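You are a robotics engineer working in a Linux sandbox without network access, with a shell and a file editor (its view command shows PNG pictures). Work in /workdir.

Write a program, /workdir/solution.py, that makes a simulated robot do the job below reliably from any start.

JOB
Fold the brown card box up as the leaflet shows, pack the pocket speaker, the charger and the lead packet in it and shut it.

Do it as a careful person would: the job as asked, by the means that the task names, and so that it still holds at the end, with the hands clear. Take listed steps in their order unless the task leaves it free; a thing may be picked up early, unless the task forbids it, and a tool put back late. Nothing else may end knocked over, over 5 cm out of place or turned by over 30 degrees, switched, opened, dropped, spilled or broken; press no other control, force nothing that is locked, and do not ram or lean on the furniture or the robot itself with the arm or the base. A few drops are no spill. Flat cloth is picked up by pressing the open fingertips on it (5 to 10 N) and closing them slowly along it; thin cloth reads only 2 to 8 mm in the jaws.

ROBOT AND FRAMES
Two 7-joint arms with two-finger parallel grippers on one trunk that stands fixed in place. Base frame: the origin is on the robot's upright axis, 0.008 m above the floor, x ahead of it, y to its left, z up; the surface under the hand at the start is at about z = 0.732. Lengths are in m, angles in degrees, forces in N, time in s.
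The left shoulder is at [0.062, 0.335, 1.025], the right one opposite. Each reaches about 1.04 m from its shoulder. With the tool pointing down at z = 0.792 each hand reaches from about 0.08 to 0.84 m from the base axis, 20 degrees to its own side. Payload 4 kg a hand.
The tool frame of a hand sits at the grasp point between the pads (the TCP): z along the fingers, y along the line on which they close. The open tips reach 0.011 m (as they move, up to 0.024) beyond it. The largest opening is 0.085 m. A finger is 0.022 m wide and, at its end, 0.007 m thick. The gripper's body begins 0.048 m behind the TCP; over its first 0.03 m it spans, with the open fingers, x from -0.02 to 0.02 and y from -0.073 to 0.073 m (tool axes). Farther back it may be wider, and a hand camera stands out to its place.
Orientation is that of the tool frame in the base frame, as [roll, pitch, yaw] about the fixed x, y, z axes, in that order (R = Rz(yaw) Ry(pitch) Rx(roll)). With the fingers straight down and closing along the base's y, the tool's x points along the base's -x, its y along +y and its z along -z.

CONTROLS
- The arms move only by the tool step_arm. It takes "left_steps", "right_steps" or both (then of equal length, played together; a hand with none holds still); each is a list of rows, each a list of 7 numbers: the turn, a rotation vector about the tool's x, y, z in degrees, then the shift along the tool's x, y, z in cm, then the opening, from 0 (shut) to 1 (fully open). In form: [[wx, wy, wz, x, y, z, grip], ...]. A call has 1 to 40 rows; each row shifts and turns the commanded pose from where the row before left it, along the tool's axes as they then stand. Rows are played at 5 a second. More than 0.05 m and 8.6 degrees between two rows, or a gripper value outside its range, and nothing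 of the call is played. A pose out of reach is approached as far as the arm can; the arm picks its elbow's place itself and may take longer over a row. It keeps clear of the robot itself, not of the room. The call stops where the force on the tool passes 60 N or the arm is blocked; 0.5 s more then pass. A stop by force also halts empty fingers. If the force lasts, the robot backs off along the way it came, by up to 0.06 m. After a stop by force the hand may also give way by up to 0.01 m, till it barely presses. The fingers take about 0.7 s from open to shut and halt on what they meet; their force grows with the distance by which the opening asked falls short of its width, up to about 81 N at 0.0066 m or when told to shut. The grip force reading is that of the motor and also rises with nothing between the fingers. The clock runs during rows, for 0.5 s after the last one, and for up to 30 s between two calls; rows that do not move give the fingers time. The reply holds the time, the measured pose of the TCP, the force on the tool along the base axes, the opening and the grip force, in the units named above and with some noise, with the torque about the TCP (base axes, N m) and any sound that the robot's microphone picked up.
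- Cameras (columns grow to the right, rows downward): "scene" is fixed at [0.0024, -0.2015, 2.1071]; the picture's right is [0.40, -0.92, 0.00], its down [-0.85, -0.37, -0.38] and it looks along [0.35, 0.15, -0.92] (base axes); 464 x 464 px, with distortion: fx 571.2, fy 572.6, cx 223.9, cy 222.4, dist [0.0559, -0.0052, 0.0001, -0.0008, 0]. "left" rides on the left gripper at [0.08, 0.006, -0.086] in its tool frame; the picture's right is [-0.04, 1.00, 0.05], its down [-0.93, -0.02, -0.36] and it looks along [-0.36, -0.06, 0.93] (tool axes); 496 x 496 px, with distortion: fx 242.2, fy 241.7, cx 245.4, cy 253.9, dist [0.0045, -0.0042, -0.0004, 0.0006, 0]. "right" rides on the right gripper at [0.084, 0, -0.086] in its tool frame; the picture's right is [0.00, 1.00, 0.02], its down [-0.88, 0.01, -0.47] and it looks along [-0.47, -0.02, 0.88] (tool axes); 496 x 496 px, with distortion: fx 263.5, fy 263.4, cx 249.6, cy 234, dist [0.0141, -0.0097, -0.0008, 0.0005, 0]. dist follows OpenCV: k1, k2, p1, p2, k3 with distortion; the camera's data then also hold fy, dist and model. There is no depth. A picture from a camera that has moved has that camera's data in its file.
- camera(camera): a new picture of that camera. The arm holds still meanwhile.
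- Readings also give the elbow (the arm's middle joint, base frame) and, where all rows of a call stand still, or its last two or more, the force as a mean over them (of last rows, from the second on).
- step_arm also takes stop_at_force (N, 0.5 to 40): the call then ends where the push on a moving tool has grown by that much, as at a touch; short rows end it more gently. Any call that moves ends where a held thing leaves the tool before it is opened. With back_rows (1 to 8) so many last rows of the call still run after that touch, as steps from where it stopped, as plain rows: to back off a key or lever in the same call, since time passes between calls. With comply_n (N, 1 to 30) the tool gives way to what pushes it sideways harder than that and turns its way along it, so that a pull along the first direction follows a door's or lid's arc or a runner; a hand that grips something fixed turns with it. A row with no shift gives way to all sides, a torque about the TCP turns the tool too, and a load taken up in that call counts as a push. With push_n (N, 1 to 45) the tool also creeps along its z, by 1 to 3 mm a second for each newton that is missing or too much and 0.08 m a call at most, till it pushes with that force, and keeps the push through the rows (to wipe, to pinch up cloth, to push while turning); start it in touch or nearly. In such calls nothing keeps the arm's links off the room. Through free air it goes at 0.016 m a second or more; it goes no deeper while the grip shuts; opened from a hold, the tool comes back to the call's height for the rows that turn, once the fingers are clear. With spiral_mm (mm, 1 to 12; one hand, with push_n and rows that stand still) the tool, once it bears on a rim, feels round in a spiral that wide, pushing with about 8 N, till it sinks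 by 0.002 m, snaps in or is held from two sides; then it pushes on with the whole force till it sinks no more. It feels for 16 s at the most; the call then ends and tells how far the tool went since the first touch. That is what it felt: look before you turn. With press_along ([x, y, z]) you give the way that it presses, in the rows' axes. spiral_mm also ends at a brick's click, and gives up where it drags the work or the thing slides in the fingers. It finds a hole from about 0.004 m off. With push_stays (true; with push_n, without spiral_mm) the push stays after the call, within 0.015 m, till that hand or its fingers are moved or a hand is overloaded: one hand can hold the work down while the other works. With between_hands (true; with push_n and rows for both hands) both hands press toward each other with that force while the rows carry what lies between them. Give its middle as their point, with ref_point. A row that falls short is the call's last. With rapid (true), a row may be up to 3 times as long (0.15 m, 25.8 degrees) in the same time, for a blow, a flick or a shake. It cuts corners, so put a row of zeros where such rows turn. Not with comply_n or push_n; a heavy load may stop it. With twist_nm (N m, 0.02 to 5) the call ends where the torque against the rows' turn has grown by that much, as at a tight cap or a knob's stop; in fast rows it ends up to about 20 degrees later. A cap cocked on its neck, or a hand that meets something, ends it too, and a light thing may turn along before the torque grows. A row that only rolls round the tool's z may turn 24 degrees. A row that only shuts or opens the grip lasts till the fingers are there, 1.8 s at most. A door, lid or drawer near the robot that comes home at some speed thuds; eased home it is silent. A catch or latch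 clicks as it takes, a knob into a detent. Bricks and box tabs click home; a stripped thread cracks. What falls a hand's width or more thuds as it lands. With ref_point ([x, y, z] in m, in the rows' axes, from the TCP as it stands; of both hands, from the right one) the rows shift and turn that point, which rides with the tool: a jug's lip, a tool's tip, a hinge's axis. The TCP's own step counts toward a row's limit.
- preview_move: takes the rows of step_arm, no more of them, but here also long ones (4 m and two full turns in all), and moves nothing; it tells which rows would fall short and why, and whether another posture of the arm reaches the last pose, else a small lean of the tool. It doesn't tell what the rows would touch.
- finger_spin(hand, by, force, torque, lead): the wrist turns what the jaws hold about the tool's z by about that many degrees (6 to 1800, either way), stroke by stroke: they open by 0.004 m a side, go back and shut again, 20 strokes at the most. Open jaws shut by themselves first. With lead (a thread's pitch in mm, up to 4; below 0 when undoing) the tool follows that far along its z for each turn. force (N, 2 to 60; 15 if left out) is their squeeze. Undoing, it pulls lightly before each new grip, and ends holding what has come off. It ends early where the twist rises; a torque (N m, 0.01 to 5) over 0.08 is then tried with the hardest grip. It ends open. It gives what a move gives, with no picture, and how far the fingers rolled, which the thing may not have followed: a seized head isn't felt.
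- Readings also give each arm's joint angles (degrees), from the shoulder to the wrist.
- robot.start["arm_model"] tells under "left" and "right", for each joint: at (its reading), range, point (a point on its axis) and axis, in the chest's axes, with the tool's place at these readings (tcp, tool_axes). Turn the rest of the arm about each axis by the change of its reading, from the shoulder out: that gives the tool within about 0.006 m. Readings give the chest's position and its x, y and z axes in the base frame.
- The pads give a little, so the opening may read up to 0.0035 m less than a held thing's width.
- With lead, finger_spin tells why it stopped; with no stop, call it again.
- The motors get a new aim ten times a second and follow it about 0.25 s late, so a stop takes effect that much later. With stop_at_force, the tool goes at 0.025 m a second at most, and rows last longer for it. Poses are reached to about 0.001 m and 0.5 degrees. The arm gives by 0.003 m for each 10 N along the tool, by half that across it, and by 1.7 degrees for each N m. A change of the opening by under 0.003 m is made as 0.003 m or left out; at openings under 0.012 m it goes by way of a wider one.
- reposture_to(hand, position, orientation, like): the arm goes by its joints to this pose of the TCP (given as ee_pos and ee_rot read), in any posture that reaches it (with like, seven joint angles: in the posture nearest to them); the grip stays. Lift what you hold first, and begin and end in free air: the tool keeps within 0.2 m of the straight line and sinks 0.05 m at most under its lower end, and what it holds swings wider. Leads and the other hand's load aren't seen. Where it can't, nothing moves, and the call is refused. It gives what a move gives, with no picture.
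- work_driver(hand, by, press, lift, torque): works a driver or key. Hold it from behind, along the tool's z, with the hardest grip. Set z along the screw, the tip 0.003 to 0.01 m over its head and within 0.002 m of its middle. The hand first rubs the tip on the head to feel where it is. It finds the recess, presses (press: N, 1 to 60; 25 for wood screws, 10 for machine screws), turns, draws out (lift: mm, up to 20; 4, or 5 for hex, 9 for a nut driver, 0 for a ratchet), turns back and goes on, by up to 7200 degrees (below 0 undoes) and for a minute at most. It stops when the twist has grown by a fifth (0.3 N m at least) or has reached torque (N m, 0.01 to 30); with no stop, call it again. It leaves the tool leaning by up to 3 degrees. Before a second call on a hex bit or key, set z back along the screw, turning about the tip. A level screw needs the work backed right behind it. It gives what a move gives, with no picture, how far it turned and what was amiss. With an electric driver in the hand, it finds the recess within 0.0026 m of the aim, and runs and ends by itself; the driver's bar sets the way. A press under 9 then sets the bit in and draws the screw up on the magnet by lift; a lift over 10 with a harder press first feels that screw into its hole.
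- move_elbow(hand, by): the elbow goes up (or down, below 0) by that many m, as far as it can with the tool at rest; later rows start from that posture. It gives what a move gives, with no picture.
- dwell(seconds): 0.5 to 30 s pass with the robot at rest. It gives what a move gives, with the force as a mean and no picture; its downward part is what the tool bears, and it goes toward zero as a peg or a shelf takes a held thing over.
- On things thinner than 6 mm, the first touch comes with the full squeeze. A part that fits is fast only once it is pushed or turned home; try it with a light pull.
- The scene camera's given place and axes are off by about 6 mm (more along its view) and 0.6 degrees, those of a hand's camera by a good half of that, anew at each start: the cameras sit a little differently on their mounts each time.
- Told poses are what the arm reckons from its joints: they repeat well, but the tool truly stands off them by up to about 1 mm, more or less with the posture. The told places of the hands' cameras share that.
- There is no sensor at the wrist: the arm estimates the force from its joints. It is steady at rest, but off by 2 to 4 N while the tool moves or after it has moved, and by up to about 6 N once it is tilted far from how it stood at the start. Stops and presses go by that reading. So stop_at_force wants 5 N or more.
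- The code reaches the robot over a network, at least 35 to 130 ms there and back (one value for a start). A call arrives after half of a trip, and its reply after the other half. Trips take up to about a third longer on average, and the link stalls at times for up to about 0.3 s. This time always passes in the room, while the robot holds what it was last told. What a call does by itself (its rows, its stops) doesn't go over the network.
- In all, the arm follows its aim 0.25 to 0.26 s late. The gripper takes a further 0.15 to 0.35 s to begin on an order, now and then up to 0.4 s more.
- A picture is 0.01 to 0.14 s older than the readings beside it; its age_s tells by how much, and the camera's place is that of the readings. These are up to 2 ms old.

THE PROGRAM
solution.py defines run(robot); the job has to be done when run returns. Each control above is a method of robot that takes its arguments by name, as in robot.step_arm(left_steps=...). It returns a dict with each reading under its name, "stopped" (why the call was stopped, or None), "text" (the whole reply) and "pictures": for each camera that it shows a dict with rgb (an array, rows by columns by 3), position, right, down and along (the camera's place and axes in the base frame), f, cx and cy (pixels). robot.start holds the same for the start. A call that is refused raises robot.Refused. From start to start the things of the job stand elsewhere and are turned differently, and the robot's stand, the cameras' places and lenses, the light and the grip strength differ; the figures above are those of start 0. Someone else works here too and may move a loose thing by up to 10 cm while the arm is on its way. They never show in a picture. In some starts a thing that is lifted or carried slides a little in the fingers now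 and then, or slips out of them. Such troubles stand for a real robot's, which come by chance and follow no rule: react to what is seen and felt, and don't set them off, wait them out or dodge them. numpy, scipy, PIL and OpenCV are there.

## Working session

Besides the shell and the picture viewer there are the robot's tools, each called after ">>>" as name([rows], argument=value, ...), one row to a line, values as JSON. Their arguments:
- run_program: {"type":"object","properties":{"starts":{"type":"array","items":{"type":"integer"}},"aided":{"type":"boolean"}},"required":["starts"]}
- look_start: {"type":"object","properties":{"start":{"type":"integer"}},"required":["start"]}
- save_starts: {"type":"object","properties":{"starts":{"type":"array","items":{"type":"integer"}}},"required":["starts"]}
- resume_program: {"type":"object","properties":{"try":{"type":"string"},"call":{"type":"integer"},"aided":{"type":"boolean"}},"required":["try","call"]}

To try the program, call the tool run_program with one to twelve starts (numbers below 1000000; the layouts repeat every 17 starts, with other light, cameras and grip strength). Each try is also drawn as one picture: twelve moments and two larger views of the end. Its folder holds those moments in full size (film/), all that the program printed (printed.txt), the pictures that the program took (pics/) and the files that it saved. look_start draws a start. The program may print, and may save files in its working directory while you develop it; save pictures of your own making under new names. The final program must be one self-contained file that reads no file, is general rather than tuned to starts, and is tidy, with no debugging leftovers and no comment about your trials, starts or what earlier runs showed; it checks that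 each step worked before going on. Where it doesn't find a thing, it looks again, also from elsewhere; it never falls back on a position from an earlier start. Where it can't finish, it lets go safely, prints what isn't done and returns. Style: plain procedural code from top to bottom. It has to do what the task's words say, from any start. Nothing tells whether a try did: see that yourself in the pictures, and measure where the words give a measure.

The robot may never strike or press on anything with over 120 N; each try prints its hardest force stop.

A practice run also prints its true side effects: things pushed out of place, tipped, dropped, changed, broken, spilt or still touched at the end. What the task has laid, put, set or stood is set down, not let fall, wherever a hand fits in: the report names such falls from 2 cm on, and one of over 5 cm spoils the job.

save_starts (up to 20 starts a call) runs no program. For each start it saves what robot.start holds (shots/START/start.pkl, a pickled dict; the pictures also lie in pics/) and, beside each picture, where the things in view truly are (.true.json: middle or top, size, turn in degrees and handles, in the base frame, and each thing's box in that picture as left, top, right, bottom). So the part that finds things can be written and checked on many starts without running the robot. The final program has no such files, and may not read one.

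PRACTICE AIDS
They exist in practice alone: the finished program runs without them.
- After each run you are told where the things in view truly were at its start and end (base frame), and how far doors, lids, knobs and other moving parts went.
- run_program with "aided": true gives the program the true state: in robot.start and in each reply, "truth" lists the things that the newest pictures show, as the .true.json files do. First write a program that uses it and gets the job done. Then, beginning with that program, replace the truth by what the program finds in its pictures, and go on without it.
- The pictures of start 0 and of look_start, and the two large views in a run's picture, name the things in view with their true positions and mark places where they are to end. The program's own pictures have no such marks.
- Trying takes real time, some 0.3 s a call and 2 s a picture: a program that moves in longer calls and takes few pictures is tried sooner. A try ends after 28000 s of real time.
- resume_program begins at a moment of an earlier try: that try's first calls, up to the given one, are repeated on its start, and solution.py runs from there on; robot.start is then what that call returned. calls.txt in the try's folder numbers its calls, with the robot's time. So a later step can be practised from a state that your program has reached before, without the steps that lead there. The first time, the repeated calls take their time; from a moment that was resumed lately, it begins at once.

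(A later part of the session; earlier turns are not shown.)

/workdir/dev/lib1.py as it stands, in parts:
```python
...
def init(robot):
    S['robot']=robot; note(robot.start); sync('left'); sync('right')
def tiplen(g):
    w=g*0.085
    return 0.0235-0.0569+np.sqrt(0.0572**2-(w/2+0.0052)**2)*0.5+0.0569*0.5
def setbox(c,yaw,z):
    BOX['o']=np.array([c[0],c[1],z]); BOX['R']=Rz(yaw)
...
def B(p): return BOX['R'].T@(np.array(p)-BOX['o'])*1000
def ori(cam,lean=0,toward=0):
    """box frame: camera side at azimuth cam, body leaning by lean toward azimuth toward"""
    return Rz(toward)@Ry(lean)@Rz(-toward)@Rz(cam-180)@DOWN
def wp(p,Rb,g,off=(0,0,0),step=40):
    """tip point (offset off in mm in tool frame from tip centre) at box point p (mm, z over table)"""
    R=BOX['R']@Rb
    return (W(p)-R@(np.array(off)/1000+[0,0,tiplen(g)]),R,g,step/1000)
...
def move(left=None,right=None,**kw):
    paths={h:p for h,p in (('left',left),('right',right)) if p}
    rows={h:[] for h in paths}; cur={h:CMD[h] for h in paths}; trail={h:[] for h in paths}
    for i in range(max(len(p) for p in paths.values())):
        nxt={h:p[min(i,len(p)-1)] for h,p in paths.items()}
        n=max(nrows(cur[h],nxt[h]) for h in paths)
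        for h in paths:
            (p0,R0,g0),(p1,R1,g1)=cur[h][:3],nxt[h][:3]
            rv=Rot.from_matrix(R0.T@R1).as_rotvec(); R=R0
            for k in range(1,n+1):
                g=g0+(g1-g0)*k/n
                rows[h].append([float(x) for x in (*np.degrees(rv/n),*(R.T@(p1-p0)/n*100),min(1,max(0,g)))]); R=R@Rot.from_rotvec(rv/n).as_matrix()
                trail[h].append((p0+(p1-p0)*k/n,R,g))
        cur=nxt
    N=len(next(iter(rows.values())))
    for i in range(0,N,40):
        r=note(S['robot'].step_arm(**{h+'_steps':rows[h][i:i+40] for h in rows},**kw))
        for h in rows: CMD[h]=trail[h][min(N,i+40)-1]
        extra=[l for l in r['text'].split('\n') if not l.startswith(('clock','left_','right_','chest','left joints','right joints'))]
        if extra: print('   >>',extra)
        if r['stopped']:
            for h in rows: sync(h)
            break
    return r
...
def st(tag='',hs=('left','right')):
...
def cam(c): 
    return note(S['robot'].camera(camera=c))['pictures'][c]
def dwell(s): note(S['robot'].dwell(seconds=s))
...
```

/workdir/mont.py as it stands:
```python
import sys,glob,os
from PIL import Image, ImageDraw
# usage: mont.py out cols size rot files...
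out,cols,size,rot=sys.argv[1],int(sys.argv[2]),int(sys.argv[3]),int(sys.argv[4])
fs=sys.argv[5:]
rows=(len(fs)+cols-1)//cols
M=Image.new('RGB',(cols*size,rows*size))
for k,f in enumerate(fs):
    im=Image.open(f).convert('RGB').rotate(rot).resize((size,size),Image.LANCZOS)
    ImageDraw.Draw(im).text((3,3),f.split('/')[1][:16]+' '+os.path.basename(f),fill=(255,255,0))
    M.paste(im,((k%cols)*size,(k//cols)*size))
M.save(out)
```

>>> run_program(starts=[16], aided=true)

```text
start 16: the program ran to its end; ended at 25 s after 20 calls; force stops 0; side effects: none; picture: runs/003_start16/film.png
truly, at the start (base frame, m): brown card box middle [0.505, 0.029, 0.738], turned -89.0 degrees; pocket speaker middle [0.451, 0.19, 0.747], turned -172.0 degrees; brown card box inside top [0.507, 0.029, 0.74], turned -89.0 degrees; charger middle [0.567, 0.191, 0.747], turned 15.0 degrees; lead packet middle [0.544, -0.208, 0.745], turned -114.0 degrees; brown card box right side middle [0.506, -0.08, 0.738], turned to 0.0 degrees (shut 90.0, open 0.0); brown card box right back ear middle [0.585, -0.079, 0.738], turned to 0.0 degrees (shut 90.0, open 0.0); brown card box right front ear middle [0.424, -0.08, 0.738], turned to -0.0 degrees (shut 90.0, open 0.0); brown card box right lid wing middle [0.662, -0.067, 0.738], turned to 0.0 degrees (shut 90.0, open 0.0); leaflet middle [0.786, -0.306, 0.869], turned -82.0 degrees; brown card box back wall middle [0.584, 0.03, 0.738], turned to -0.0 degrees (shut 90.0, open 0.0); brown card box front wall middle [0.426, 0.029, 0.738], turned to -0.0 degrees (shut 90.0, open 0.0); brown card box left side middle [0.504, 0.139, 0.738], turned to 0.0 degrees (shut 90.0, open 0.0); brown card box left front ear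 middle [0.422, 0.138, 0.738], turned to -0.0 degrees (shut 90.0, open 0.0); brown card box wall top middle [0.4, 0.028, 0.738], turned to -0.0 degrees (shut 90.0, open 0.0); brown card box inner wall middle [0.374, 0.028, 0.738], turned to 0.0 degrees (shut 90.0, open 0.0)
truly, at the end (base frame, m): brown card box middle [0.505, 0.029, 0.738], turned -89.0 degrees; pocket speaker middle [0.451, 0.19, 0.747], turned -172.0 degrees; brown card box inside top [0.507, 0.029, 0.74], turned -89.0 degrees; charger middle [0.567, 0.191, 0.747], turned 15.0 degrees; lead packet middle [0.544, -0.208, 0.745], turned -114.0 degrees; brown card box left side middle [0.504, 0.139, 0.738], turned to 0.0 degrees (shut 90.0, open 0.0); brown card box right side middle [0.506, -0.08, 0.738], turned to 0.0 degrees (shut 90.0, open 0.0); brown card box left front ear middle [0.422, 0.138, 0.738], turned to -0.0 degrees (shut 90.0, open 0.0); brown card box right back ear middle [0.585, -0.079, 0.738], turned to 0.0 degrees (shut 90.0, open 0.0); brown card box left back ear middle [0.583, 0.139, 0.738], turned to 0.0 degrees (shut 90.0, open 0.0); brown card box right front ear middle [0.424, -0.08, 0.738], turned to -0.0 degrees (shut 90.0, open 0.0); brown card box front wall middle [0.426, 0.029, 0.738], turned to -0.0 degrees (shut 90.0, open 0.0); brown card box back wall middle [0.584, 0.03, 0.738], turned to -0.0 degrees (shut 90.0, open 0.0); brown card box wall top middle [0.4, 0.028, 0.738], turned to -0.0 degrees (shut 90.0, open 0.0); brown card box inner wall middle [0.374, 0.028, 0.738], turned to 0.0 degrees (shut 90.0, open 0.0); brown card box right lid wing middle [0.662, -0.067, 0.738], turned to 0.0 degrees (shut 90.0, open 0.0)
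truly, parts that move: brown card box right side turns from 90 (shut) to 0 (open) degrees: 0 at the start, 0 to 0 on the way, 0 at the end; brown card box right back ear turns from 90 (shut) to 0 (open) degrees: 0 at the start, 0 to 0 on the way, 0 at the end; brown card box right front ear turns from 90 (shut) to 0 (open) degrees: -0 at the start, -0 to -0 on the way, -0 at the end; brown card box right lid wing turns from 90 (shut) to 0 (open) degrees: 0 at the start, 0 to 0 on the way, 0 at the end; brown card box back wall turns from 90 (shut) to 0 (open) degrees: -0 at the start, -0 to -0 on the way, -0 at the end; brown card box front wall turns from 90 (shut) to 0 (open) degrees: -0 at the start, -0 to -0 on the way, -0 at the end; brown card box left side turns from 90 (shut) to 0 (open) degrees: 0 at the start, 0 to 0 on the way, 0 at the end; brown card box left front ear turns from 90 (shut) to 0 (open) degrees: -0 at the start, -0 to -0 on the way, -0 at the end
89.0 t0
  10.6 again          l:[-80.7  -5.3  91.9] e[  30.2    5.8 -101.1] F[-1.1 -0.3  0. ] w0.0 r:[109.2   0.2 104.2] e[-10.5  -0.2 -80.3] F[-0.7  0.9  0.7] w85.3 | RS0 LS0 RFE-0 LFE-0 RBE0 LBE0 FW-0 WT-0 IW0 BW-0 RW0 box[ 0. -0.  1.] -89.0 t0
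  13.6 touch          l:[-80.7  -5.3  91.9] e[  30.2    5.8 -101.1] F[-1.1 -0.2 -0.3] w0.0 r:[109.5  -0.2  80. ] e[-10.8   0.2 -79.1] F[-0.8  0.3  0.5] w85.3 | RS0 LS0 RFE-0 LFE-0 RBE0 LBE0 FW-0 WT-0 IW0 BW-0 RW0 box[ 0. -0.  1.] -89.0 t0
z -8.000000000000007
  14.8 135            l:[-80.7  -5.3  91.9] e[  30.2    5.8 -101.1] F[-1.2 -0.1  0. ] w0.0 r:[104.7   0.   80.7] e[-11.   -0.1 -79.5] F[ 0.1 -0.1  0.5] w85.3 | RS0 LS0 RFE-0 LFE-0 RBE0 LBE0 FW-0 WT-0 IW0 BW-0 RW0 box[ 0. -0.  1.] -89.0 t0
  15.8 133            r:[102.6  -0.   80.8] e[-10.9  -0.  -79.6] F[0.5 0.6 0.1] w85.3 | RS0 LS0 RFE-0 LFE-0 RBE0 LBE0 FW-0 WT-0 IW0 BW-0 RW0 box[ 0. -0.  1.] -89.0 t0
  16.6 132            r:[101.7  -0.1  81.1] e[-11.    0.1 -79.9] F[-0.  -0.3 -0.5] w85.3 | RS0 LS0 RFE-0 LFE-0 RBE0 LBE0 FW-0 WT-0 IW0 BW-0 RW0 box[ 0. -0.  1.] -89.0 t0
  17.4 131            r:[100.1   0.4  80.9] e[-10.4  -0.4 -79.7] F[-0.4  0.1  1. ] w85.3 | RS0 LS0 RFE-0 LFE-0 RBE0 LBE0 FW-0 WT-0 IW0 BW-0 RW0 box[ 0. -0.  1.] -89.0 t0
  18.3 130.5          r:[100.2   0.4  81. ] e[-11.   -0.4 -79.8] F[-0.4  0.   1. ] w85.3 | RS0 LS0 RFE-0 LFE-0 RBE0 LBE0 FW-0 WT-0 IW0 BW-0 RW0 box[ 0. -0.  1.] -89.0 t0
  19.3 a5             r:[99.2  0.3 84.8] e[-10.4  -0.3 -79.7] F[-1.9  0.5  0.1] w85.3 | RS0 LS0 RFE-0 LFE-0 RBE0 LBE0 FW-0 WT-0 IW0 BW-0 RW0 box[ 0. -0.  1.] -89.0 t0
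  20.3 a10            r:[99.3  0.4 88.5] e[-11.   -0.4 -79.7] F[0.1 0.6 0.3] w85.3 | RS0 LS0 RFE-0 LFE-0 RBE0 LBE0 FW-0 WT-0 IW0 BW-0 RW0 box[ 0. -0.  1.] -89.0 t0
  21.7 a20            r:[96.7  0.7 95.9] e[-10.4  -0.7 -79.7] F[-0.6 -1.2 -1. ] w85.3 | RS0 LS0 RFE-0 LFE-0 RBE0 LBE0 FW-0 WT-0 IW0 BW-0 RW0 box[ 0. -0.  1.] -89.0 t0
  23.2 a30            r:[ 92.9   0.1 102.7] e[ -9.8  -0.1 -79.6] F[-2.2  0.1 -0.9] w85.3 | RS0 LS0 RFE-0 LFE-0 RBE0 LBE0 FW-0 WT-0 IW0 BW-0 RW0 box[ 0. -0.  1.] -89.0 t0
  24.6 a40            r:[ 88.5   0.  109.1] e[ -9.8  -0.1 -79.7] F[-1.1  0.6  0.9] w85.3 | RS0 LS0 RFE-0 LFE-0 RBE0 LBE0 FW-0 WT-0 IW0 BW-0 RW0 box[ 0. -0.  1.] -89.0 t0
  24.6                l:[-80.7  -5.3  91.9] e[  30.2    5.8 -101.1] F[-1.1 -0.3  0.1] w0.0 r:[ 88.5   0.  109.1] e[ -9.8  -0.1 -79.7] F[-1.1  0.6  0.9] w85.3 | RS0 LS0 RFE-0 LFE-0 RBE0 LBE0 FW-0 WT-0 IW0 BW-0 RW0 box[ 0. -0.  1.] -89.0 t0
```

```bash
cd /workdir && head -8 runs/003_start16/printed.txt | cut -c1-900; P=runs/003_start16; python3 mont.py tmp/a.png 3 500 0 $P/film/11*.png $P/pics/0[1-9]*.png
```

```text
   >> ['left hand out of reach, approached as far as the arm can: row 11 (row 11: joint 6, 7 at its end (1 is at the shoulder); short by 0.007 m and 2.0 degrees)']
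   >> ['left hand out of reach, approached as far as the arm can: row 1 (row 1: joint 6, 7 at its end (1 is at the shoulder); short by 0.012 m and 0.0 degrees)']
   4.5 above          l:[-79.2  -4.5 115. ] e[  28.7    5.  -100.2] F[-1.4  1.2 -0.5] w0.0 r:[109.2   0.2 104.1] e[-10.5  -0.2 -80.2] F[-0.7  0.9  0.7] w85.3 | RS0 LS0 RFE-0 LFE-0 RBE0 LBE0 FW-0 WT-0 IW0 BW-0 RW0 box[ 0. -0.  1.] -89.0 t0
   7.1 touch          l:[-81.   -5.1  96. ] e[  30.5    5.7 -101.2] F[-0.8 -0.4  0.2] w0.0 r:[109.2   0.2 104.2] e[-10.5  -0.2 -80.3] F[-0.7  0.9  0.6] w85.3 | RS0 LS0 RFE-0 LFE-0 RBE0 LBE0 FW-0 WT-0 IW0 BW-0 RW0 box[ 0. -0.  1.] -89.0 t0
   8.1 press          l:[-80.7  -5.3  91.6] e[  30.2    5.8 -100.8] F[-1.  -0.1  0. ] w0.0 r:[109.2   0.2 104.2] e[-10.5  -0.2 -80.3] F[-0.7  0.9  0.7] w85.3 | RS0 LS0 RFE-0 LFE-0 RBE0 LBE0 FW-0 WT-0 IW0 BW-0 RW0 box[ 0. -0.  1.] -89.0 t0
   9.8 dwell          l:[-80.7  -5.3  91.9] e[  30.2    5.8 -101.1] F[-1.1  0.   0.1] w0.0 r:[109.2   0.2 104.2] e[-10.5  -0.2 -80.3] F[-0.7  1.   0.6] w85.3 | RS0 LS0 RFE-0 LFE-0 RBE0 LBE0 FW-0 WT-0 IW0 BW-0 RW0 box[ 0. -0.  1.] -89.0 t0
  10.6 again          l:[-80.7  -5.3  91.9] e[  30.2    5.8 -101.1] F[-1.1 -0.3  0. ] w0.0 r:[109.2   0.2 104.2] e[-10.5  -0.2 -80.3] F[-0.7  0.9  0.7] w85.3 | RS0 LS0 RFE-0 LFE-0 RBE0 LBE0 FW-0 WT-0 IW0 BW-0 RW0 box[ 0. -0.  1.] -89.0 t0
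  13.6 touch          l:[-80.7  -5.3  91.9] e[  30.2    5.8 -101.1] F[-1.1 -0.2 -0.3] w0.0 r:[109.5  -0.2  80. ] e[-10.8   0.2 -79.1] F[-0.8  0.3  0.5] w85.3 | RS0 LS0 RFE-0 LFE-0 RBE0 LBE0 FW-0 WT-0 IW0 BW-0 RW0 box[ 0. -0.  1.] -89.0 t0
```

View /workdir/tmp/a.png

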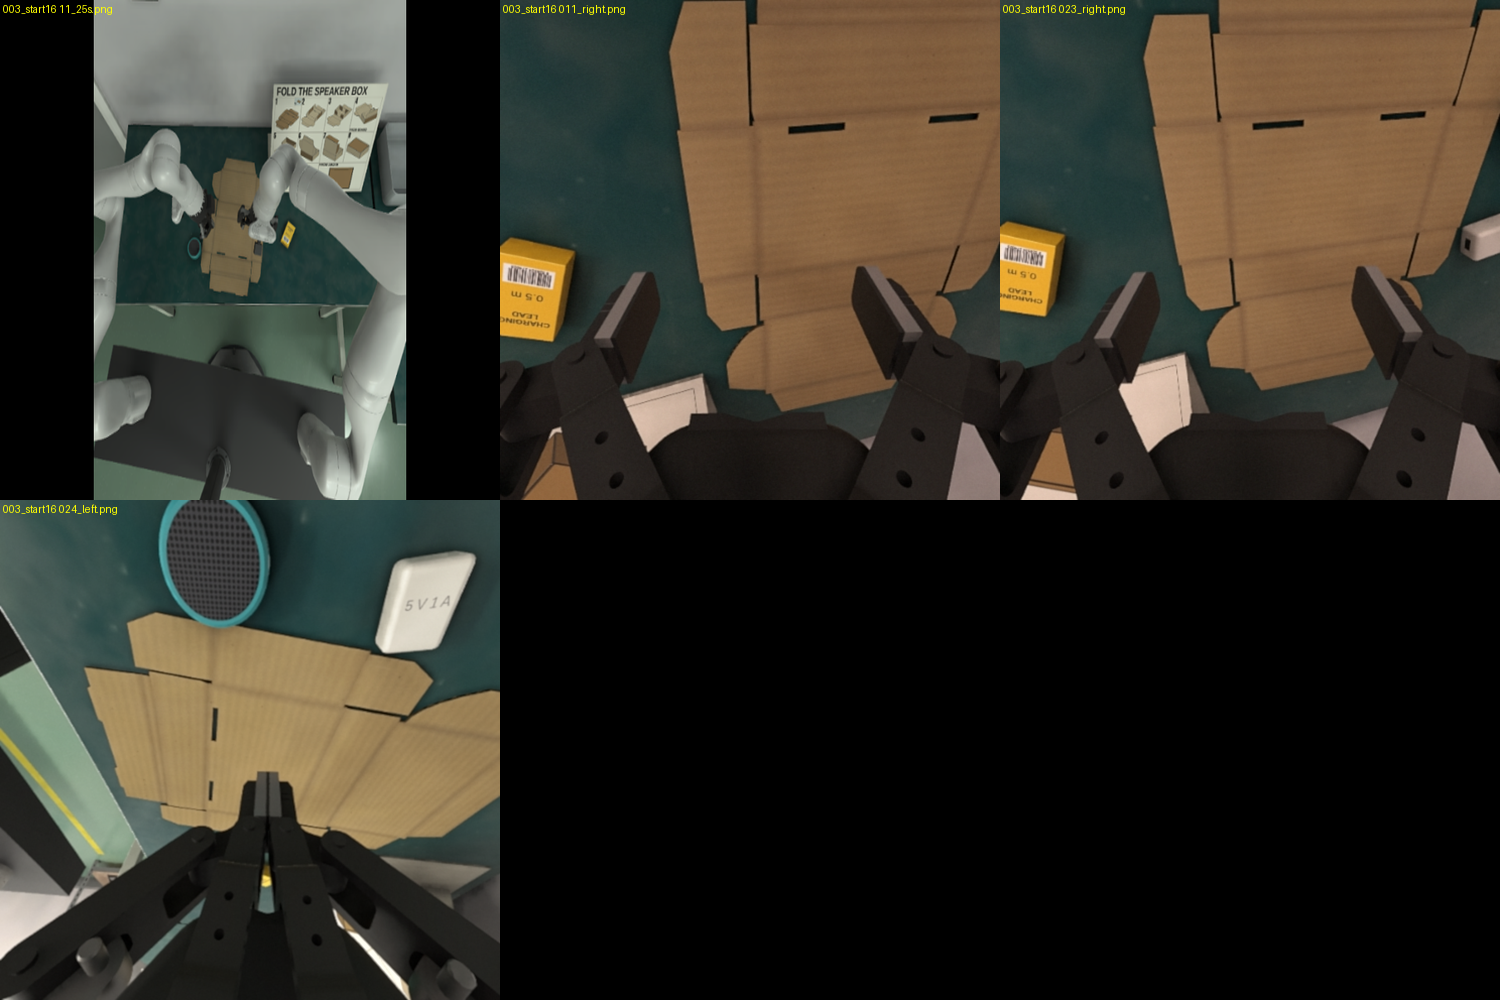

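```bash
cd /workdir && python3 - <<'EOF'
s=open('dev/lib1.py').read()
s=s.replace("        if r['stopped']:\n","        if r['stopped'] or 'out of reach' in r['text']:\n")
open('dev/lib1.py','w').write(s)
EOF
cat dev/lib1.py > solution.py; cat >> solution.py <<'EOF'
def run(robot):
    init(robot)
    setbox((0.505,0.0293),-89.4,0.7366)
    RL=ori(180,15,180)
    RR=ori(-90,12,0)   # tool y = box -x
    move(left=[wp((-200,0,250),ori(0),0),wp((-200,0,250),ori(90),0)])
    move(left=[wp((-60,0,120),RL,0)],right=[wp((140,0,120),RR,1,(0,-42.5,0))])
    move(left=[wp((-50,0,15),RL,0)],right=[wp((140,0,15),RR,1,(0,-42.5,0))])
    st('above')
    move(left=[wp((-50,0,-5),RL,0,step=2)],stop_at_force=5); st('touch')
    z=B(CMD['left'][0]+CMD['left'][1]@[0,0,tiplen(0)])[2]
    move(left=[wp((-50,0,z-4),RL,0,step=2)]); st('press')
    dwell(1); st('dwell')
    move(left=[wp((-50,0,z-4),RL,0,step=2)]); st('again')
    move(right=[wp((140,0,-8),RR,1,(0,-42.5,0),step=2)],stop_at_force=5); st('touch')
    z=B(CMD['right'][0]+CMD['right'][1]@[0,-0.0425,tiplen(1)])[2]; print('z',z)
    z+=0.3
    move(right=[wp((135,0,z),RR,1,(0,-42.5,0),step=2)]); st('135')
    cam('right')
    for x in (133,132,131,130.5):
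        move(right=[wp((x,0,z),RR,1,(0,-42.5,0),step=2)]); st(str(x),['right'])
    for a in (5,10,20,30,40):
        r=43.8
        move(right=[wp((86.5+r*np.cos(np.radians(a)),0,z+r*np.sin(np.radians(a))),RR,1,(0,-42.5,0),step=2)]); st('a'+str(a),['right'])
    cam('right'); cam('left'); st()
EOF
```

```text
(no output)
```

>>> run_program(starts=[16], aided=true)

```text
start 16: the program ran to its end; ended at 30 s after 21 calls; force stops 0; side effects: speaker box is still touched; speaker box right side is still touched; picture: runs/004_start16/film.png
truly, at the start (base frame, m): brown card box middle [0.505, 0.029, 0.738], turned -89.0 degrees; pocket speaker middle [0.451, 0.19, 0.747], turned -172.0 degrees; brown card box inside top [0.507, 0.029, 0.74], turned -89.0 degrees; charger middle [0.567, 0.191, 0.747], turned 15.0 degrees; lead packet middle [0.544, -0.208, 0.745], turned -114.0 degrees; brown card box right side middle [0.506, -0.08, 0.738], turned to 0.0 degrees (shut 90.0, open 0.0); brown card box right back ear middle [0.585, -0.079, 0.738], turned to 0.0 degrees (shut 90.0, open 0.0); brown card box right front ear middle [0.424, -0.08, 0.738], turned to -0.0 degrees (shut 90.0, open 0.0); brown card box right lid wing middle [0.662, -0.067, 0.738], turned to 0.0 degrees (shut 90.0, open 0.0); leaflet middle [0.786, -0.306, 0.869], turned -82.0 degrees; brown card box back wall middle [0.584, 0.03, 0.738], turned to -0.0 degrees (shut 90.0, open 0.0); brown card box front wall middle [0.426, 0.029, 0.738], turned to -0.0 degrees (shut 90.0, open 0.0); brown card box left side middle [0.504, 0.139, 0.738], turned to 0.0 degrees (shut 90.0, open 0.0); brown card box left front ear middle [0.422, 0.138, 0.738], turned to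 -0.0 degrees (shut 90.0, open 0.0); brown card box wall top middle [0.4, 0.028, 0.738], turned to -0.0 degrees (shut 90.0, open 0.0); brown card box inner wall middle [0.374, 0.028, 0.738], turned to 0.0 degrees (shut 90.0, open 0.0)
truly, at the end (base frame, m): brown card box middle [0.505, 0.031, 0.746], turned -90.0 degrees; pocket speaker middle [0.451, 0.19, 0.747], turned -172.0 degrees; brown card box inside top [0.507, 0.032, 0.747], turned -90.0 degrees; charger middle [0.567, 0.191, 0.747], turned 15.0 degrees; lead packet middle [0.544, -0.208, 0.745], turned -114.0 degrees; brown card box right side middle [0.506, -0.076, 0.76], turned to 12.2 degrees (shut 90.0, open 0.0); brown card box left side middle [0.504, 0.14, 0.738], turned to 4.9 degrees (shut 90.0, open 0.0); brown card box right back ear middle [0.585, -0.076, 0.759], turned to 0.0 degrees (shut 90.0, open 0.0); brown card box right front ear middle [0.424, -0.077, 0.76], turned to -0.0 degrees (shut 90.0, open 0.0); brown card box left back ear middle [0.583, 0.141, 0.738], turned to 0.1 degrees (shut 90.0, open 0.0); brown card box back wall middle [0.584, 0.032, 0.746], turned to 1.4 degrees (shut 90.0, open 0.0); brown card box front wall middle [0.426, 0.031, 0.746], turned to 0.1 degrees (shut 90.0, open 0.0); brown card box left front ear middle [0.422, 0.139, 0.738], turned to 0.0 degrees (shut 90.0, open 0.0); brown card box wall top middle [0.4, 0.031, 0.746], turned to -0.0 degrees (shut 90.0, open 0.0); brown card box inner wall middle [0.375, 0.03, 0.746], turned to -0.0 degrees (shut 90.0, open 0.0); brown card box right lid wing middle [0.662, -0.065, 0.756], turned to -0.0 degrees (shut 90.0, open 0.0)
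truly, parts that move: brown card box right side turns from 90 (shut) to 0 (open) degrees: 0 at the start, 0 to 12.2 on the way, 12.2 at the end; brown card box right back ear turns from 90 (shut) to 0 (open) degrees: 0 at the start, 0 to 0 on the way, 0 at the end; brown card box right front ear turns from 90 (shut) to 0 (open) degrees: -0 at the start, -0 to -0 on the way, -0 at the end; brown card box right lid wing turns from 90 (shut) to 0 (open) degrees: 0 at the start, 0 to 0 on the way, -0 at the end; brown card box back wall turns from 90 (shut) to 0 (open) degrees: -0 at the start, -0 to 1.4 on the way, 1.4 at the end; brown card box front wall turns from 90 (shut) to 0 (open) degrees: -0 at the start, -0 to 0.1 on the way, 0.1 at the end; brown card box left side turns from 90 (shut) to 0 (open) degrees: 0 at the start, 0 to 4.9 on the way, 4.9 at the end; brown card box left front ear turns from 90 (shut) to 0 (open) degrees: -0 at the start, -0 to -0 on the way, 0 at the end
 -3.7] F[-0.7  0.1  7.6] w0.0 r:[98.5  0.  24.1] e[-0.  -0.  -0.2] F[-1.   0.8  0.1] w85.3 | RS0 LS0 RFE-0 LFE-0 RBE0 LBE0 FW-0 WT-0 IW-0 BW0 RW-0 box[ 0. -0.  1.] -89.0 t0
   >> ["stopped in row 11 (right hand): the force on the tool changed by as much as was asked; the commanded pose now lies on the row's line, as far along as the tool got"]
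  18.6 touch          l:[-50.    0.4   6.1] e[ 0.  -0.4 -4. ] F[0.3 1.  1. ] w0.0 r:[98.8 -0.3  9.7] e[0. 0. 0.] F[-0.7  0.6  1.7] w85.3 | RS0 LS0 RFE-0 LFE-0 RBE0 LBE0 FW0 WT-0 IW-0 BW0 RW-0 box[ 0. -0.  1.] -89.0 t0
z 0.9038978789365215
  19.9 135            l:[-49.9   0.4   6.1] e[-0.1 -0.4 -4. ] F[0.3 0.7 1. ] w0.0 r:[93.1 -0.   9.5] e[ 0.4 -0.   0.6] F[0.8 1.2 0.7] w85.3 | RS-0 LS0 RFE-0 LFE-0 RBE0 LBE0 FW0 WT-0 IW-0 BW0 RW-0 box[ 0. -0.  1.] -89.0 t0
  20.8 133            r:[90.6  0.4  9.6] e[ 0.9 -0.4  0.5] F[-0.5  0.1  0.2] w85.3 | RS-0 LS0 RFE-0 LFE-0 RBE0 LBE0 FW0 WT-0 IW-0 BW0 RW-0 box[ 0. -0.  1.] -89.0 t0
  21.6 132            r:[89.9  0.2  9.7] e[ 0.6 -0.2  0.4] F[-0.1 -0.7 -0.4] w85.3 | RS-0 LS0 RFE-0 LFE-0 RBE0 LBE0 FW0 WT-0 IW-0 BW0 RW-0 box[ 0. -0.  1.] -89.0 t0
  22.5 131            r:[88.8  0.2  9.8] e[ 0.7 -0.2  0.3] F[ 0.3 -0.   0.8] w85.3 | RS0 LS0 RFE-0 LFE0 RBE0 LBE0 FW0 WT-0 IW-0 BW0 RW-0 box[ 0. -0.  1.] -89.0 t0
  23.3 130.5          r:[88.8  0.2  9.8] e[ 0.2 -0.2  0.3] F[0.5 0.1 0.7] w85.3 | RS0 LS0 RFE-0 LFE0 RBE0 LBE0 FW0 WT-0 IW-0 BW0 RW-0 box[ 0. -0.  1.] -89.0 t0
  24.3 a5             r:[88.7  0.  13.1] e[-0.1 -0.   0.9] F[2.8 0.8 0.4] w85.3 | RS1 LS1 RFE-0 LFE0 RBE0 LBE0 FW0 WT-0 IW-0 BW0 RW-0 box[ 0. -0.  2.] -89.0 t1
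  25.3 a10            r:[88.5  0.  17.3] e[-0.4 -0.1  0.4] F[ 2.4  1.3 -0.5] w85.3 | RS2 LS1 RFE-0 LFE0 RBE0 LBE0 FW0 WT-0 IW-0 BW0 RW-0 box[-1.  0.  3.] -89.0 t1
  26.8 a20            r:[87.4  0.2 24.4] e[-1.3 -0.3  0.7] F[ 3.7  1.6 -1.4] w85.3 | RS5 LS3 RFE-0 LFE0 RBE0 LBE0 FW0 WT-0 IW-0 BW1 RW-0 box[-1.  0.  6.] -89.0 t3
  28.2 a30            r:[86.3  0.4 30.8] e[-3.3 -0.5  1.3] F[ 5.1  0.  -0.9] w85.5 | RS8 LS4 RFE-0 LFE0 RBE0 LBE0 FW0 WT-0 IW-0 BW1 RW-0 box[-1.  0.  7.] -89.0 t4
  29.6 a40            r:[84.1  0.3 37.3] e[-5.5 -0.3  1.1] F[ 8.9  0.2 -0.5] w85.5 | RS12 LS5 RFE-0 LFE0 RBE0 LBE0 FW0 WT-0 IW-0 BW1 RW-0 box[-2.  0.  8.] -90.0 t5
  29.6                l:[-51.6   0.6   8. ] e[ 1.6 -0.5 -5.9] F[-2.9 -0.4  5.6] w0.0 r:[84.1  0.3 37.3] e[-5.5 -0.3  1.1] F[ 8.9  0.2 -0.5] w85.5 | RS12 LS5 RFE-0 LFE0 RBE0 LBE0 FW0 WT-0 IW-0 BW1 RW-0 box[-2.  0.  9.] -90.0 t5
```

```bash
cd /workdir && P=$(ls -d runs/* | tail -1); head -12 $P/printed.txt | cut -c1-200; python3 mont.py tmp/a.png 3 500 0 $P/pics/0[1-9]*.png
```

```text
   9.9 above          l:[-50.1   0.5  14.6] e[ 0.  -0.6  0.3] F[1.3 1.2 1.1] w0.0 r:[98.  -0.3 23.8] e[0.5 0.2 0.1] F[-0.8  0.4  0.8] w85.3 | RS0 LS0 RFE-0 LFE-0 RBE0 LBE0 FW-0 WT-0 IW0 BW-0 RW0 box[ 
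   >> ["stopped in row 8 (left hand): the force on the tool changed by as much as was asked; the commanded pose now lies on the row's line, as far along as the tool got"]
  12.2 touch          l:[-49.8   0.7   6. ] e[0. 0. 0.] F[0.4 0.9 0.8] w0.0 r:[98.5  0.1 24.1] e[-0.  -0.1 -0.2] F[-1.   0.8  0.1] w85.3 | RS-0 LS0 RFE-0 LFE-0 RBE0 LBE0 FW-0 WT-0 IW-0 BW0 RW-0 box[ 0
  13.4 press          l:[-49.8   0.6   5.8] e[-0.2 -0.5 -3.7] F[-0.5 -0.2  7.7] w0.0 r:[98.5  0.  24.2] e[-0.  -0.  -0.3] F[-1.1  0.9  0.2] w85.3 | RS-0 LS0 RFE-0 LFE-0 RBE0 LBE0 FW-0 WT-0 IW-0 BW0 RW
  15.1 dwell          l:[-49.8   0.6   5.8] e[-0.2 -0.5 -3.7] F[-0.6 -0.2  7.4] w0.0 r:[98.5  0.  24.2] e[-0.  -0.  -0.3] F[-1.1  0.8  0.1] w85.3 | RS0 LS0 RFE-0 LFE-0 RBE0 LBE0 FW-0 WT-0 IW-0 BW0 RW-
  15.9 again          l:[-49.8   0.6   5.8] e[-0.2 -0.5 -3.7] F[-0.7  0.1  7.6] w0.0 r:[98.5  0.  24.1] e[-0.  -0.  -0.2] F[-1.   0.8  0.1] w85.3 | RS0 LS0 RFE-0 LFE-0 RBE0 LBE0 FW-0 WT-0 IW-0 BW0 RW-
   >> ["stopped in row 11 (right hand): the force on the tool changed by as much as was asked; the commanded pose now lies on the row's line, as far along as the tool got"]
  18.6 touch          l:[-50.    0.4   6.1] e[ 0.  -0.4 -4. ] F[0.3 1.  1. ] w0.0 r:[98.8 -0.3  9.7] e[0. 0. 0.] F[-0.7  0.6  1.7] w85.3 | RS0 LS0 RFE-0 LFE-0 RBE0 LBE0 FW0 WT-0 IW-0 BW0 RW-0 box[ 0. 
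z 0.9038978789365215
  19.9 135            l:[-49.9   0.4   6.1] e[-0.1 -0.4 -4. ] F[0.3 0.7 1. ] w0.0 r:[93.1 -0.   9.5] e[ 0.4 -0.   0.6] F[0.8 1.2 0.7] w85.3 | RS-0 LS0 RFE-0 LFE-0 RBE0 LBE0 FW0 WT-0 IW-0 BW0 RW-0 box[
  20.8 133            r:[90.6  0.4  9.6] e[ 0.9 -0.4  0.5] F[-0.5  0.1  0.2] w85.3 | RS-0 LS0 RFE-0 LFE-0 RBE0 LBE0 FW0 WT-0 IW-0 BW0 RW-0 box[ 0. -0.  1.] -89.0 t0
  21.6 132            r:[89.9  0.2  9.7] e[ 0.6 -0.2  0.4] F[-0.1 -0.7 -0.4] w85.3 | RS-0 LS0 RFE-0 LFE-0 RBE0 LBE0 FW0 WT-0 IW-0 BW0 RW-0 box[ 0. -0.  1.] -89.0 t0
```

View /workdir/tmp/a.png

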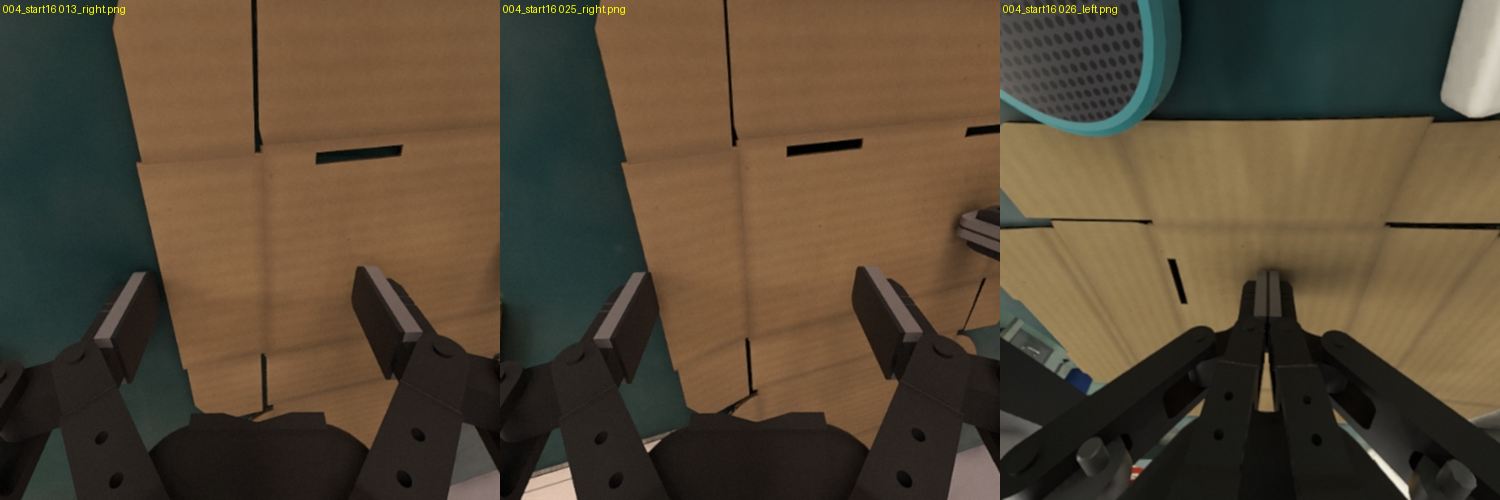

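```bash
cd /workdir && cat dev/lib1.py > solution.py; cat >> solution.py <<'EOF'
def run(robot):
    init(robot)
    setbox((0.505,0.0293),-89.4,0.7366)
    RL=ori(-90,25,180)
    RR=ori(-90,12,0)   # tool y = box -x
    O=(0,7,0)
    move(left=[wp((0,0,120),RL,0)],right=[wp((140,0,120),RR,0,O)])
    move(left=[wp((20,0,15),RL,0)],right=[wp((140,0,15),RR,0,O)])
    st('above')
    move(right=[wp((140,0,-8),RR,0,O,step=2)],stop_at_force=5); st('touch')
    z=B(CMD['right'][0]+CMD['right'][1]@[0,0.007,tiplen(0)])[2]; print('z',z)
    move(right=[wp((140,0,10),RR,0,O)])
    RR=ori(-90,3,0)
    move(right=[wp((140,0,10),RR,0,O)])
    move(right=[wp((140,0,-8),RR,0,O,step=2)],stop_at_force=5); st('touch')
    z=B(CMD['right'][0]+CMD['right'][1]@[0,0.007,tiplen(0)])[2]; print('z',z)
    move(left=[wp((20,0,-5),RL,0,step=2)],stop_at_force=5); st('touch')
    zl=B(CMD['left'][0]+CMD['left'][1]@[0,0,tiplen(0)])[2]
    move(left=[wp((20,0,zl-6),RL,0,step=2)]); st('press')
    z+=0.3
    move(right=[wp((135,0,z),RR,0,O,step=2)]); st('135')
    cam('right')
    for x in (133,132,131,130):
        move(right=[wp((x,0,z),RR,0,O,step=2)]); st(str(x),['right'])
    def arc(a,r,R=RR,d=0,step=2):
        a=np.radians(a)
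        return wp((86.5+r*np.cos(a)+d*np.sin(a),0,z+r*np.sin(a)-d*np.cos(a)),R,0,O,step=step)
    for a in (5,10,20,30,40,50,60):
        move(right=[arc(a,43.5)]); st('a'+str(a))
    cam('right'); cam('left'); st()
EOF
```

```text
(no output)
```

>>> run_program(starts=[16], aided=true)

```text
start 16: the program ran to its end; ended at 28 s after 23 calls; force stops 0; side effects: speaker box is still touched; picture: runs/005_start16/film.png
truly, at the start (base frame, m): brown card box middle [0.505, 0.029, 0.738], turned -89.0 degrees; pocket speaker middle [0.451, 0.19, 0.747], turned -172.0 degrees; brown card box inside top [0.507, 0.029, 0.74], turned -89.0 degrees; charger middle [0.567, 0.191, 0.747], turned 15.0 degrees; lead packet middle [0.544, -0.208, 0.745], turned -114.0 degrees; brown card box right side middle [0.506, -0.08, 0.738], turned to 0.0 degrees (shut 90.0, open 0.0); brown card box right back ear middle [0.585, -0.079, 0.738], turned to 0.0 degrees (shut 90.0, open 0.0); brown card box right front ear middle [0.424, -0.08, 0.738], turned to -0.0 degrees (shut 90.0, open 0.0); brown card box right lid wing middle [0.662, -0.067, 0.738], turned to 0.0 degrees (shut 90.0, open 0.0); leaflet middle [0.786, -0.306, 0.869], turned -82.0 degrees; brown card box back wall middle [0.584, 0.03, 0.738], turned to -0.0 degrees (shut 90.0, open 0.0); brown card box front wall middle [0.426, 0.029, 0.738], turned to -0.0 degrees (shut 90.0, open 0.0); brown card box left side middle [0.504, 0.139, 0.738], turned to 0.0 degrees (shut 90.0, open 0.0); brown card box left front ear middle [0.422, 0.138, 0.738], turned to -0.0 degrees (shut 90.0, open 0.0); brown card box wall top middle [0.4, 0.028, 0.738], turned to -0.0 degrees (shut 90.0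, open 0.0); brown card box inner wall middle [0.374, 0.028, 0.738], turned to 0.0 degrees (shut 90.0, open 0.0)
truly, at the end (base frame, m): brown card box middle [0.505, 0.029, 0.738], turned -89.0 degrees; pocket speaker middle [0.451, 0.19, 0.747], turned -172.0 degrees; brown card box inside top [0.507, 0.029, 0.74], turned -89.0 degrees; lead packet middle [0.544, -0.208, 0.745], turned -114.0 degrees; brown card box right side middle [0.506, -0.08, 0.738], turned to 0.4 degrees (shut 90.0, open 0.0); brown card box back wall middle [0.584, 0.03, 0.738], turned to 0.0 degrees (shut 90.0, open 0.0); brown card box front wall middle [0.426, 0.029, 0.738], turned to -0.0 degrees (shut 90.0, open 0.0); brown card box right back ear middle [0.585, -0.079, 0.738], turned to 0.0 degrees (shut 90.0, open 0.0); brown card box right front ear middle [0.424, -0.08, 0.738], turned to 0.0 degrees (shut 90.0, open 0.0); brown card box wall top middle [0.4, 0.028, 0.738], turned to -0.0 degrees (shut 90.0, open 0.0); brown card box left side middle [0.504, 0.139, 0.738], turned to 0.0 degrees (shut 90.0, open 0.0); brown card box inner wall middle [0.374, 0.028, 0.738], turned to -0.0 degrees (shut 90.0, open 0.0); brown card box left front ear middle [0.422, 0.138, 0.738], turned to -0.0 degrees (shut 90.0, open 0.0); brown card box lid middle [0.658, 0.031, 0.738], turned to -0.0 degrees (shut 90.0, open 0.0); brown card box right lid wing middle [0.662, -0.067, 0.738], turned to 0.0 degrees (shut 90.0, open 0.0); brown card box left lid wing middle [0.66, 0.129, 0.738], turned to 0.0 degrees (shut 90.0, open 0.0)
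truly, parts that move: brown card box right side turns from 90 (shut) to 0 (open) degrees: 0 at the start, 0 to 3.8 on the way, 0.4 at the end; brown card box right back ear turns from 90 (shut) to 0 (open) degrees: 0 at the start, 0 to 0 on the way, 0 at the end; brown card box right front ear turns from 90 (shut) to 0 (open) degrees: -0 at the start, -0 to -0 on the way, 0 at the end; brown card box right lid wing turns from 90 (shut) to 0 (open) degrees: 0 at the start, 0 to 0 on the way, 0 at the end; brown card box back wall turns from 90 (shut) to 0 (open) degrees: -0 at the start, -0 to -0 on the way, 0 at the end; brown card box front wall turns from 90 (shut) to 0 (open) degrees: -0 at the start, -0 to -0 on the way, -0 at the end; brown card box left side turns from 90 (shut) to 0 (open) degrees: 0 at the start, 0 to 0 on the way, 0 at the end; brown card box left front ear turns from 90 (shut) to 0 (open) degrees: -0 at the start, -0 to -0 on the way, -0 at the end
0 LID-0 box[ 0. -0.  1.] -89.0 t0
  15.8 133            r:[139.3  -0.1   0.8] e[ 0.7  0.2 -0.2] F[0.5 0.7 0.5] w0.0 | RS0 LS0 RFE-0 LFE-0 RBE0 LBE0 FW-0 WT-0 IW-0 BW0 LID-0 box[ 0. -0.  1.] -89.0 t0
  16.6 132            r:[138.2  -0.2   1. ] e[ 0.8  0.3 -0.4] F[ 0.4 -0.   0.1] w0.0 | RS0 LS0 RFE-0 LFE-0 RBE0 LBE0 FW-0 WT-0 IW-0 BW0 LID-0 box[ 0. -0.  1.] -89.0 t0
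  17.4 131            r:[137.2   0.4   1.3] e[ 0.8 -0.4 -0.7] F[-0.1  0.6  2.4] w0.0 | RS0 LS0 RFE-0 LFE-0 RBE0 LBE0 FW-0 WT-0 IW-0 BW0 LID-0 box[ 0. -0.  1.] -89.0 t0
  18.2 130            r:[137.   -0.6   0.4] e[0.  0.6 0.2] F[ 1.4 -0.   1.5] w0.0 | RS0 LS0 RFE0 LFE-0 RBE0 LBE0 FW-0 WT-0 IW-0 BW0 LID-0 box[ 0. -0.  1.] -89.0 t0
  19.2 a5             l:[20.4 -0.1  4.2] e[-0.2  0.1 -4.8] F[-2.  -2.6  8.9] w0.0 r:[136.5  -0.7   3.1] e[0.4 0.6 1.3] F[ 1.8 -0.8 -0.2] w0.0 | RS4 LS0 RFE0 LFE-0 RBE0 LBE0 FW-0 WT-0 IW-0 BW0 LID-0 box[ 0. -0.  1.] -89.0 t0
  20.4 a10            l:[20.4 -0.1  4.2] e[-0.2  0.1 -4.8] F[-2.  -2.5  8.9] w0.0 r:[134.7   0.2   7.9] e[ 1.7 -0.2  0.3] F[-0.5 -0.5  1.2] w0.0 | RS0 LS0 RFE0 LFE-0 RBE0 LBE0 FW-0 WT-0 IW-0 BW0 LID-0 box[ 0. -0.  1.] -89.0 t0
  21.8 a20            l:[20.4 -0.1  4.2] e[-0.2  0.1 -4.8] F[-1.9 -2.5  8.9] w0.0 r:[133.4   0.   15.5] e[ 1.  0. -0.] F[ 0.3 -0.9  0.3] w0.0 | RS0 LS0 RFE0 LFE-0 RBE0 LBE0 FW-0 WT-0 IW-0 BW0 LID-0 box[ 0. -0.  1.] -89.0 t0
  23.3 a30            l:[20.4 -0.1  4.2] e[-0.2  0.1 -4.8] F[-1.7 -2.6  8.9] w0.0 r:[130.1  -0.1  22.3] e[1.1 0.2 0. ] F[-1.7  0.4  0.4] w0.0 | RS0 LS0 RFE0 LFE-0 RBE0 LBE0 FW-0 WT-0 IW-0 BW0 LID-0 box[ 0. -0.  1.] -89.0 t0
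  24.7 a40            l:[20.4 -0.1  4.2] e[-0.2  0.1 -4.8] F[-1.8 -2.6  8.9] w0.0 r:[125.5  -0.6  28.7] e[ 1.3  0.6 -0.1] F[-1.1  0.7  0.9] w0.0 | RS0 LS0 RFE0 LFE-0 RBE0 LBE0 FW-0 WT-0 IW-0 BW0 LID-0 box[ 0. -0.  1.] -89.0 t0
  26.1 a50            l:[20.4  0.   4.2] e[-0.2  0.  -4.8] F[-1.7 -2.6  8.8] w0.0 r:[120.1   0.1  34.4] e[ 1.4 -0.  -0.5] F[-1.9  0.9  0.7] w0.0 | RS0 LS0 RFE0 LFE-0 RBE0 LBE0 FW-0 WT-0 IW-0 BW0 LID-0 box[ 0. -0.  1.] -89.0 t0
  27.5 a60            l:[20.4  0.   4.2] e[-0.2  0.  -4.8] F[-1.7 -2.3  8.8] w0.0 r:[114.5  -0.7  38.4] e[ 0.8  0.7 -0.1] F[0.1 0.6 0.4] w0.0 | RS0 LS0 RFE0 LFE-0 RBE0 LBE0 FW-0 WT-0 IW-0 BW0 LID-0 box[ 0. -0.  1.] -89.0 t0
  27.5                l:[20.4  0.   4.2] e[-0.2  0.  -4.8] F[-1.7 -2.3  8.8] w0.0 r:[114.5  -0.7  38.4] e[ 0.8  0.7 -0.1] F[0.1 0.6 0.4] w0.0 | RS0 LS0 RFE0 LFE-0 RBE0 LBE0 FW-0 WT-0 IW-0 BW0 LID-0 box[ 0. -0.  1.] -89.0 t0
```

```bash
cd /workdir && P=$(ls -d runs/* | tail -1); cat $P/printed.txt | cut -c1-170; python3 mont.py tmp/a.png 3 500 0 $P/pics/0[1-9]*.png
```

```text
   3.6 above          l:[19.9 -0.1 13.7] e[0.2 0.  1.3] F[-1.1  0.6 -1.1] w0.0 r:[146.9  -0.3  14. ] e[-0.2  0.2 -0.4] F[-0.4 -0.2  0.5] w0.0 | RS0 LS0 RFE-0 LFE-0 RBE0 L
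   >> ["stopped in row 9 (right hand): the force on the tool changed by as much as was asked; the commanded pose now lies on the row's line, as far along as the tool got"
   5.9 touch          l:[19.8 -0.3 15.1] e[ 0.2  0.3 -0.1] F[-1.7  0.4 -0.9] w0.0 r:[147.2  -0.4   0.8] e[0. 0. 0.] F[-0.4  0.6  1.6] w0.0 | RS0 LS0 RFE-0 LFE-0 RBE0 LBE0
z 2.2586835737512523
   >> ["stopped in row 6 (right hand): the force on the tool changed by as much as was asked; the commanded pose now lies on the row's line, as far along as the tool got"
   9.8 touch          l:[19.7 -0.3 15.1] e[ 0.3  0.3 -0.1] F[-1.7 -0.1 -0.3] w0.0 r:[147.2   0.6   0.3] e[0. 0. 0.] F[-1.5  0.9  2.7] w0.0 | RS0 LS0 RFE-0 LFE-0 RBE0 LBE0
z 0.6670279063852869
   >> ["stopped in row 8 (left hand): the force on the tool changed by as much as was asked; the commanded pose now lies on the row's line, as far along as the tool got"]
  12.1 touch          l:[20.3 -0.   5.4] e[0. 0. 0.] F[-1.4 -0.9  0. ] w0.0 r:[146.4   0.6   0.5] e[ 0.8  0.1 -0.2] F[-0.6 -0.3  1.8] w0.0 | RS0 LS0 RFE-0 LFE-0 RBE0 LBE0
  13.6 press          l:[20.4 -0.1  4.3] e[-0.2  0.1 -4.9] F[-1.8 -2.7  8.6] w0.0 r:[146.4   0.5   0.5] e[ 0.8  0.2 -0.2] F[-0.6 -0.3  1.8] w0.0 | RS0 LS0 RFE-0 LFE-0 RBE
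  14.8 135            l:[20.4 -0.1  4.2] e[-0.2  0.1 -4.8] F[-2.  -2.5  8.6] w0.0 r:[140.9   0.2   0.9] e[ 1.1 -0.1 -0.3] F[-0.2  1.1  0.9] w0.0 | RS0 LS0 RFE-0 LFE-0 RBE
  15.8 133            r:[139.3  -0.1   0.8] e[ 0.7  0.2 -0.2] F[0.5 0.7 0.5] w0.0 | RS0 LS0 RFE-0 LFE-0 RBE0 LBE0 FW-0 WT-0 IW-0 BW0 LID-0 box[ 0. -0.  1.] -89.0 t0
  16.6 132            r:[138.2  -0.2   1. ] e[ 0.8  0.3 -0.4] F[ 0.4 -0.   0.1] w0.0 | RS0 LS0 RFE-0 LFE-0 RBE0 LBE0 FW-0 WT-0 IW-0 BW0 LID-0 box[ 0. -0.  1.] -89.0 t0
  17.4 131            r:[137.2   0.4   1.3] e[ 0.8 -0.4 -0.7] F[-0.1  0.6  2.4] w0.0 | RS0 LS0 RFE-0 LFE-0 RBE0 LBE0 FW-0 WT-0 IW-0 BW0 LID-0 box[ 0. -0.  1.] -89.0 t0
  18.2 130            r:[137.   -0.6   0.4] e[0.  0.6 0.2] F[ 1.4 -0.   1.5] w0.0 | RS0 LS0 RFE0 LFE-0 RBE0 LBE0 FW-0 WT-0 IW-0 BW0 LID-0 box[ 0. -0.  1.] -89.0 t0
  19.2 a5             l:[20.4 -0.1  4.2] e[-0.2  0.1 -4.8] F[-2.  -2.6  8.9] w0.0 r:[136.5  -0.7   3.1] e[0.4 0.6 1.3] F[ 1.8 -0.8 -0.2] w0.0 | RS4 LS0 RFE0 LFE-0 RBE0 LB
  20.4 a10            l:[20.4 -0.1  4.2] e[-0.2  0.1 -4.8] F[-2.  -2.5  8.9] w0.0 r:[134.7   0.2   7.9] e[ 1.7 -0.2  0.3] F[-0.5 -0.5  1.2] w0.0 | RS0 LS0 RFE0 LFE-0 RBE0
  21.8 a20            l:[20.4 -0.1  4.2] e[-0.2  0.1 -4.8] F[-1.9 -2.5  8.9] w0.0 r:[133.4   0.   15.5] e[ 1.  0. -0.] F[ 0.3 -0.9  0.3] w0.0 | RS0 LS0 RFE0 LFE-0 RBE0 LB
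  23.3 a30            l:[20.4 -0.1  4.2] e[-0.2  0.1 -4.8] F[-1.7 -2.6  8.9] w0.0 r:[130.1  -0.1  22.3] e[1.1 0.2 0. ] F[-1.7  0.4  0.4] w0.0 | RS0 LS0 RFE0 LFE-0 RBE0 LB
  24.7 a40            l:[20.4 -0.1  4.2] e[-0.2  0.1 -4.8] F[-1.8 -2.6  8.9] w0.0 r:[125.5  -0.6  28.7] e[ 1.3  0.6 -0.1] F[-1.1  0.7  0.9] w0.0 | RS0 LS0 RFE0 LFE-0 RBE0
  26.1 a50            l:[20.4  0.   4.2] e[-0.2  0.  -4.8] F[-1.7 -2.6  8.8] w0.0 r:[120.1   0.1  34.4] e[ 1.4 -0.  -0.5] F[-1.9  0.9  0.7] w0.0 | RS0 LS0 RFE0 LFE-0 RBE0
  27.5 a60            l:[20.4  0.   4.2] e[-0.2  0.  -4.8] F[-1.7 -2.3  8.8] w0.0 r:[114.5  -0.7  38.4] e[ 0.8  0.7 -0.1] F[0.1 0.6 0.4] w0.0 | RS0 LS0 RFE0 LFE-0 RBE0 LB
  27.5                l:[20.4  0.   4.2] e[-0.2  0.  -4.8] F[-1.7 -2.3  8.8] w0.0 r:[114.5  -0.7  38.4] e[ 0.8  0.7 -0.1] F[0.1 0.6 0.4] w0.0 | RS0 LS0 RFE0 LFE-0 RBE0 LB
```

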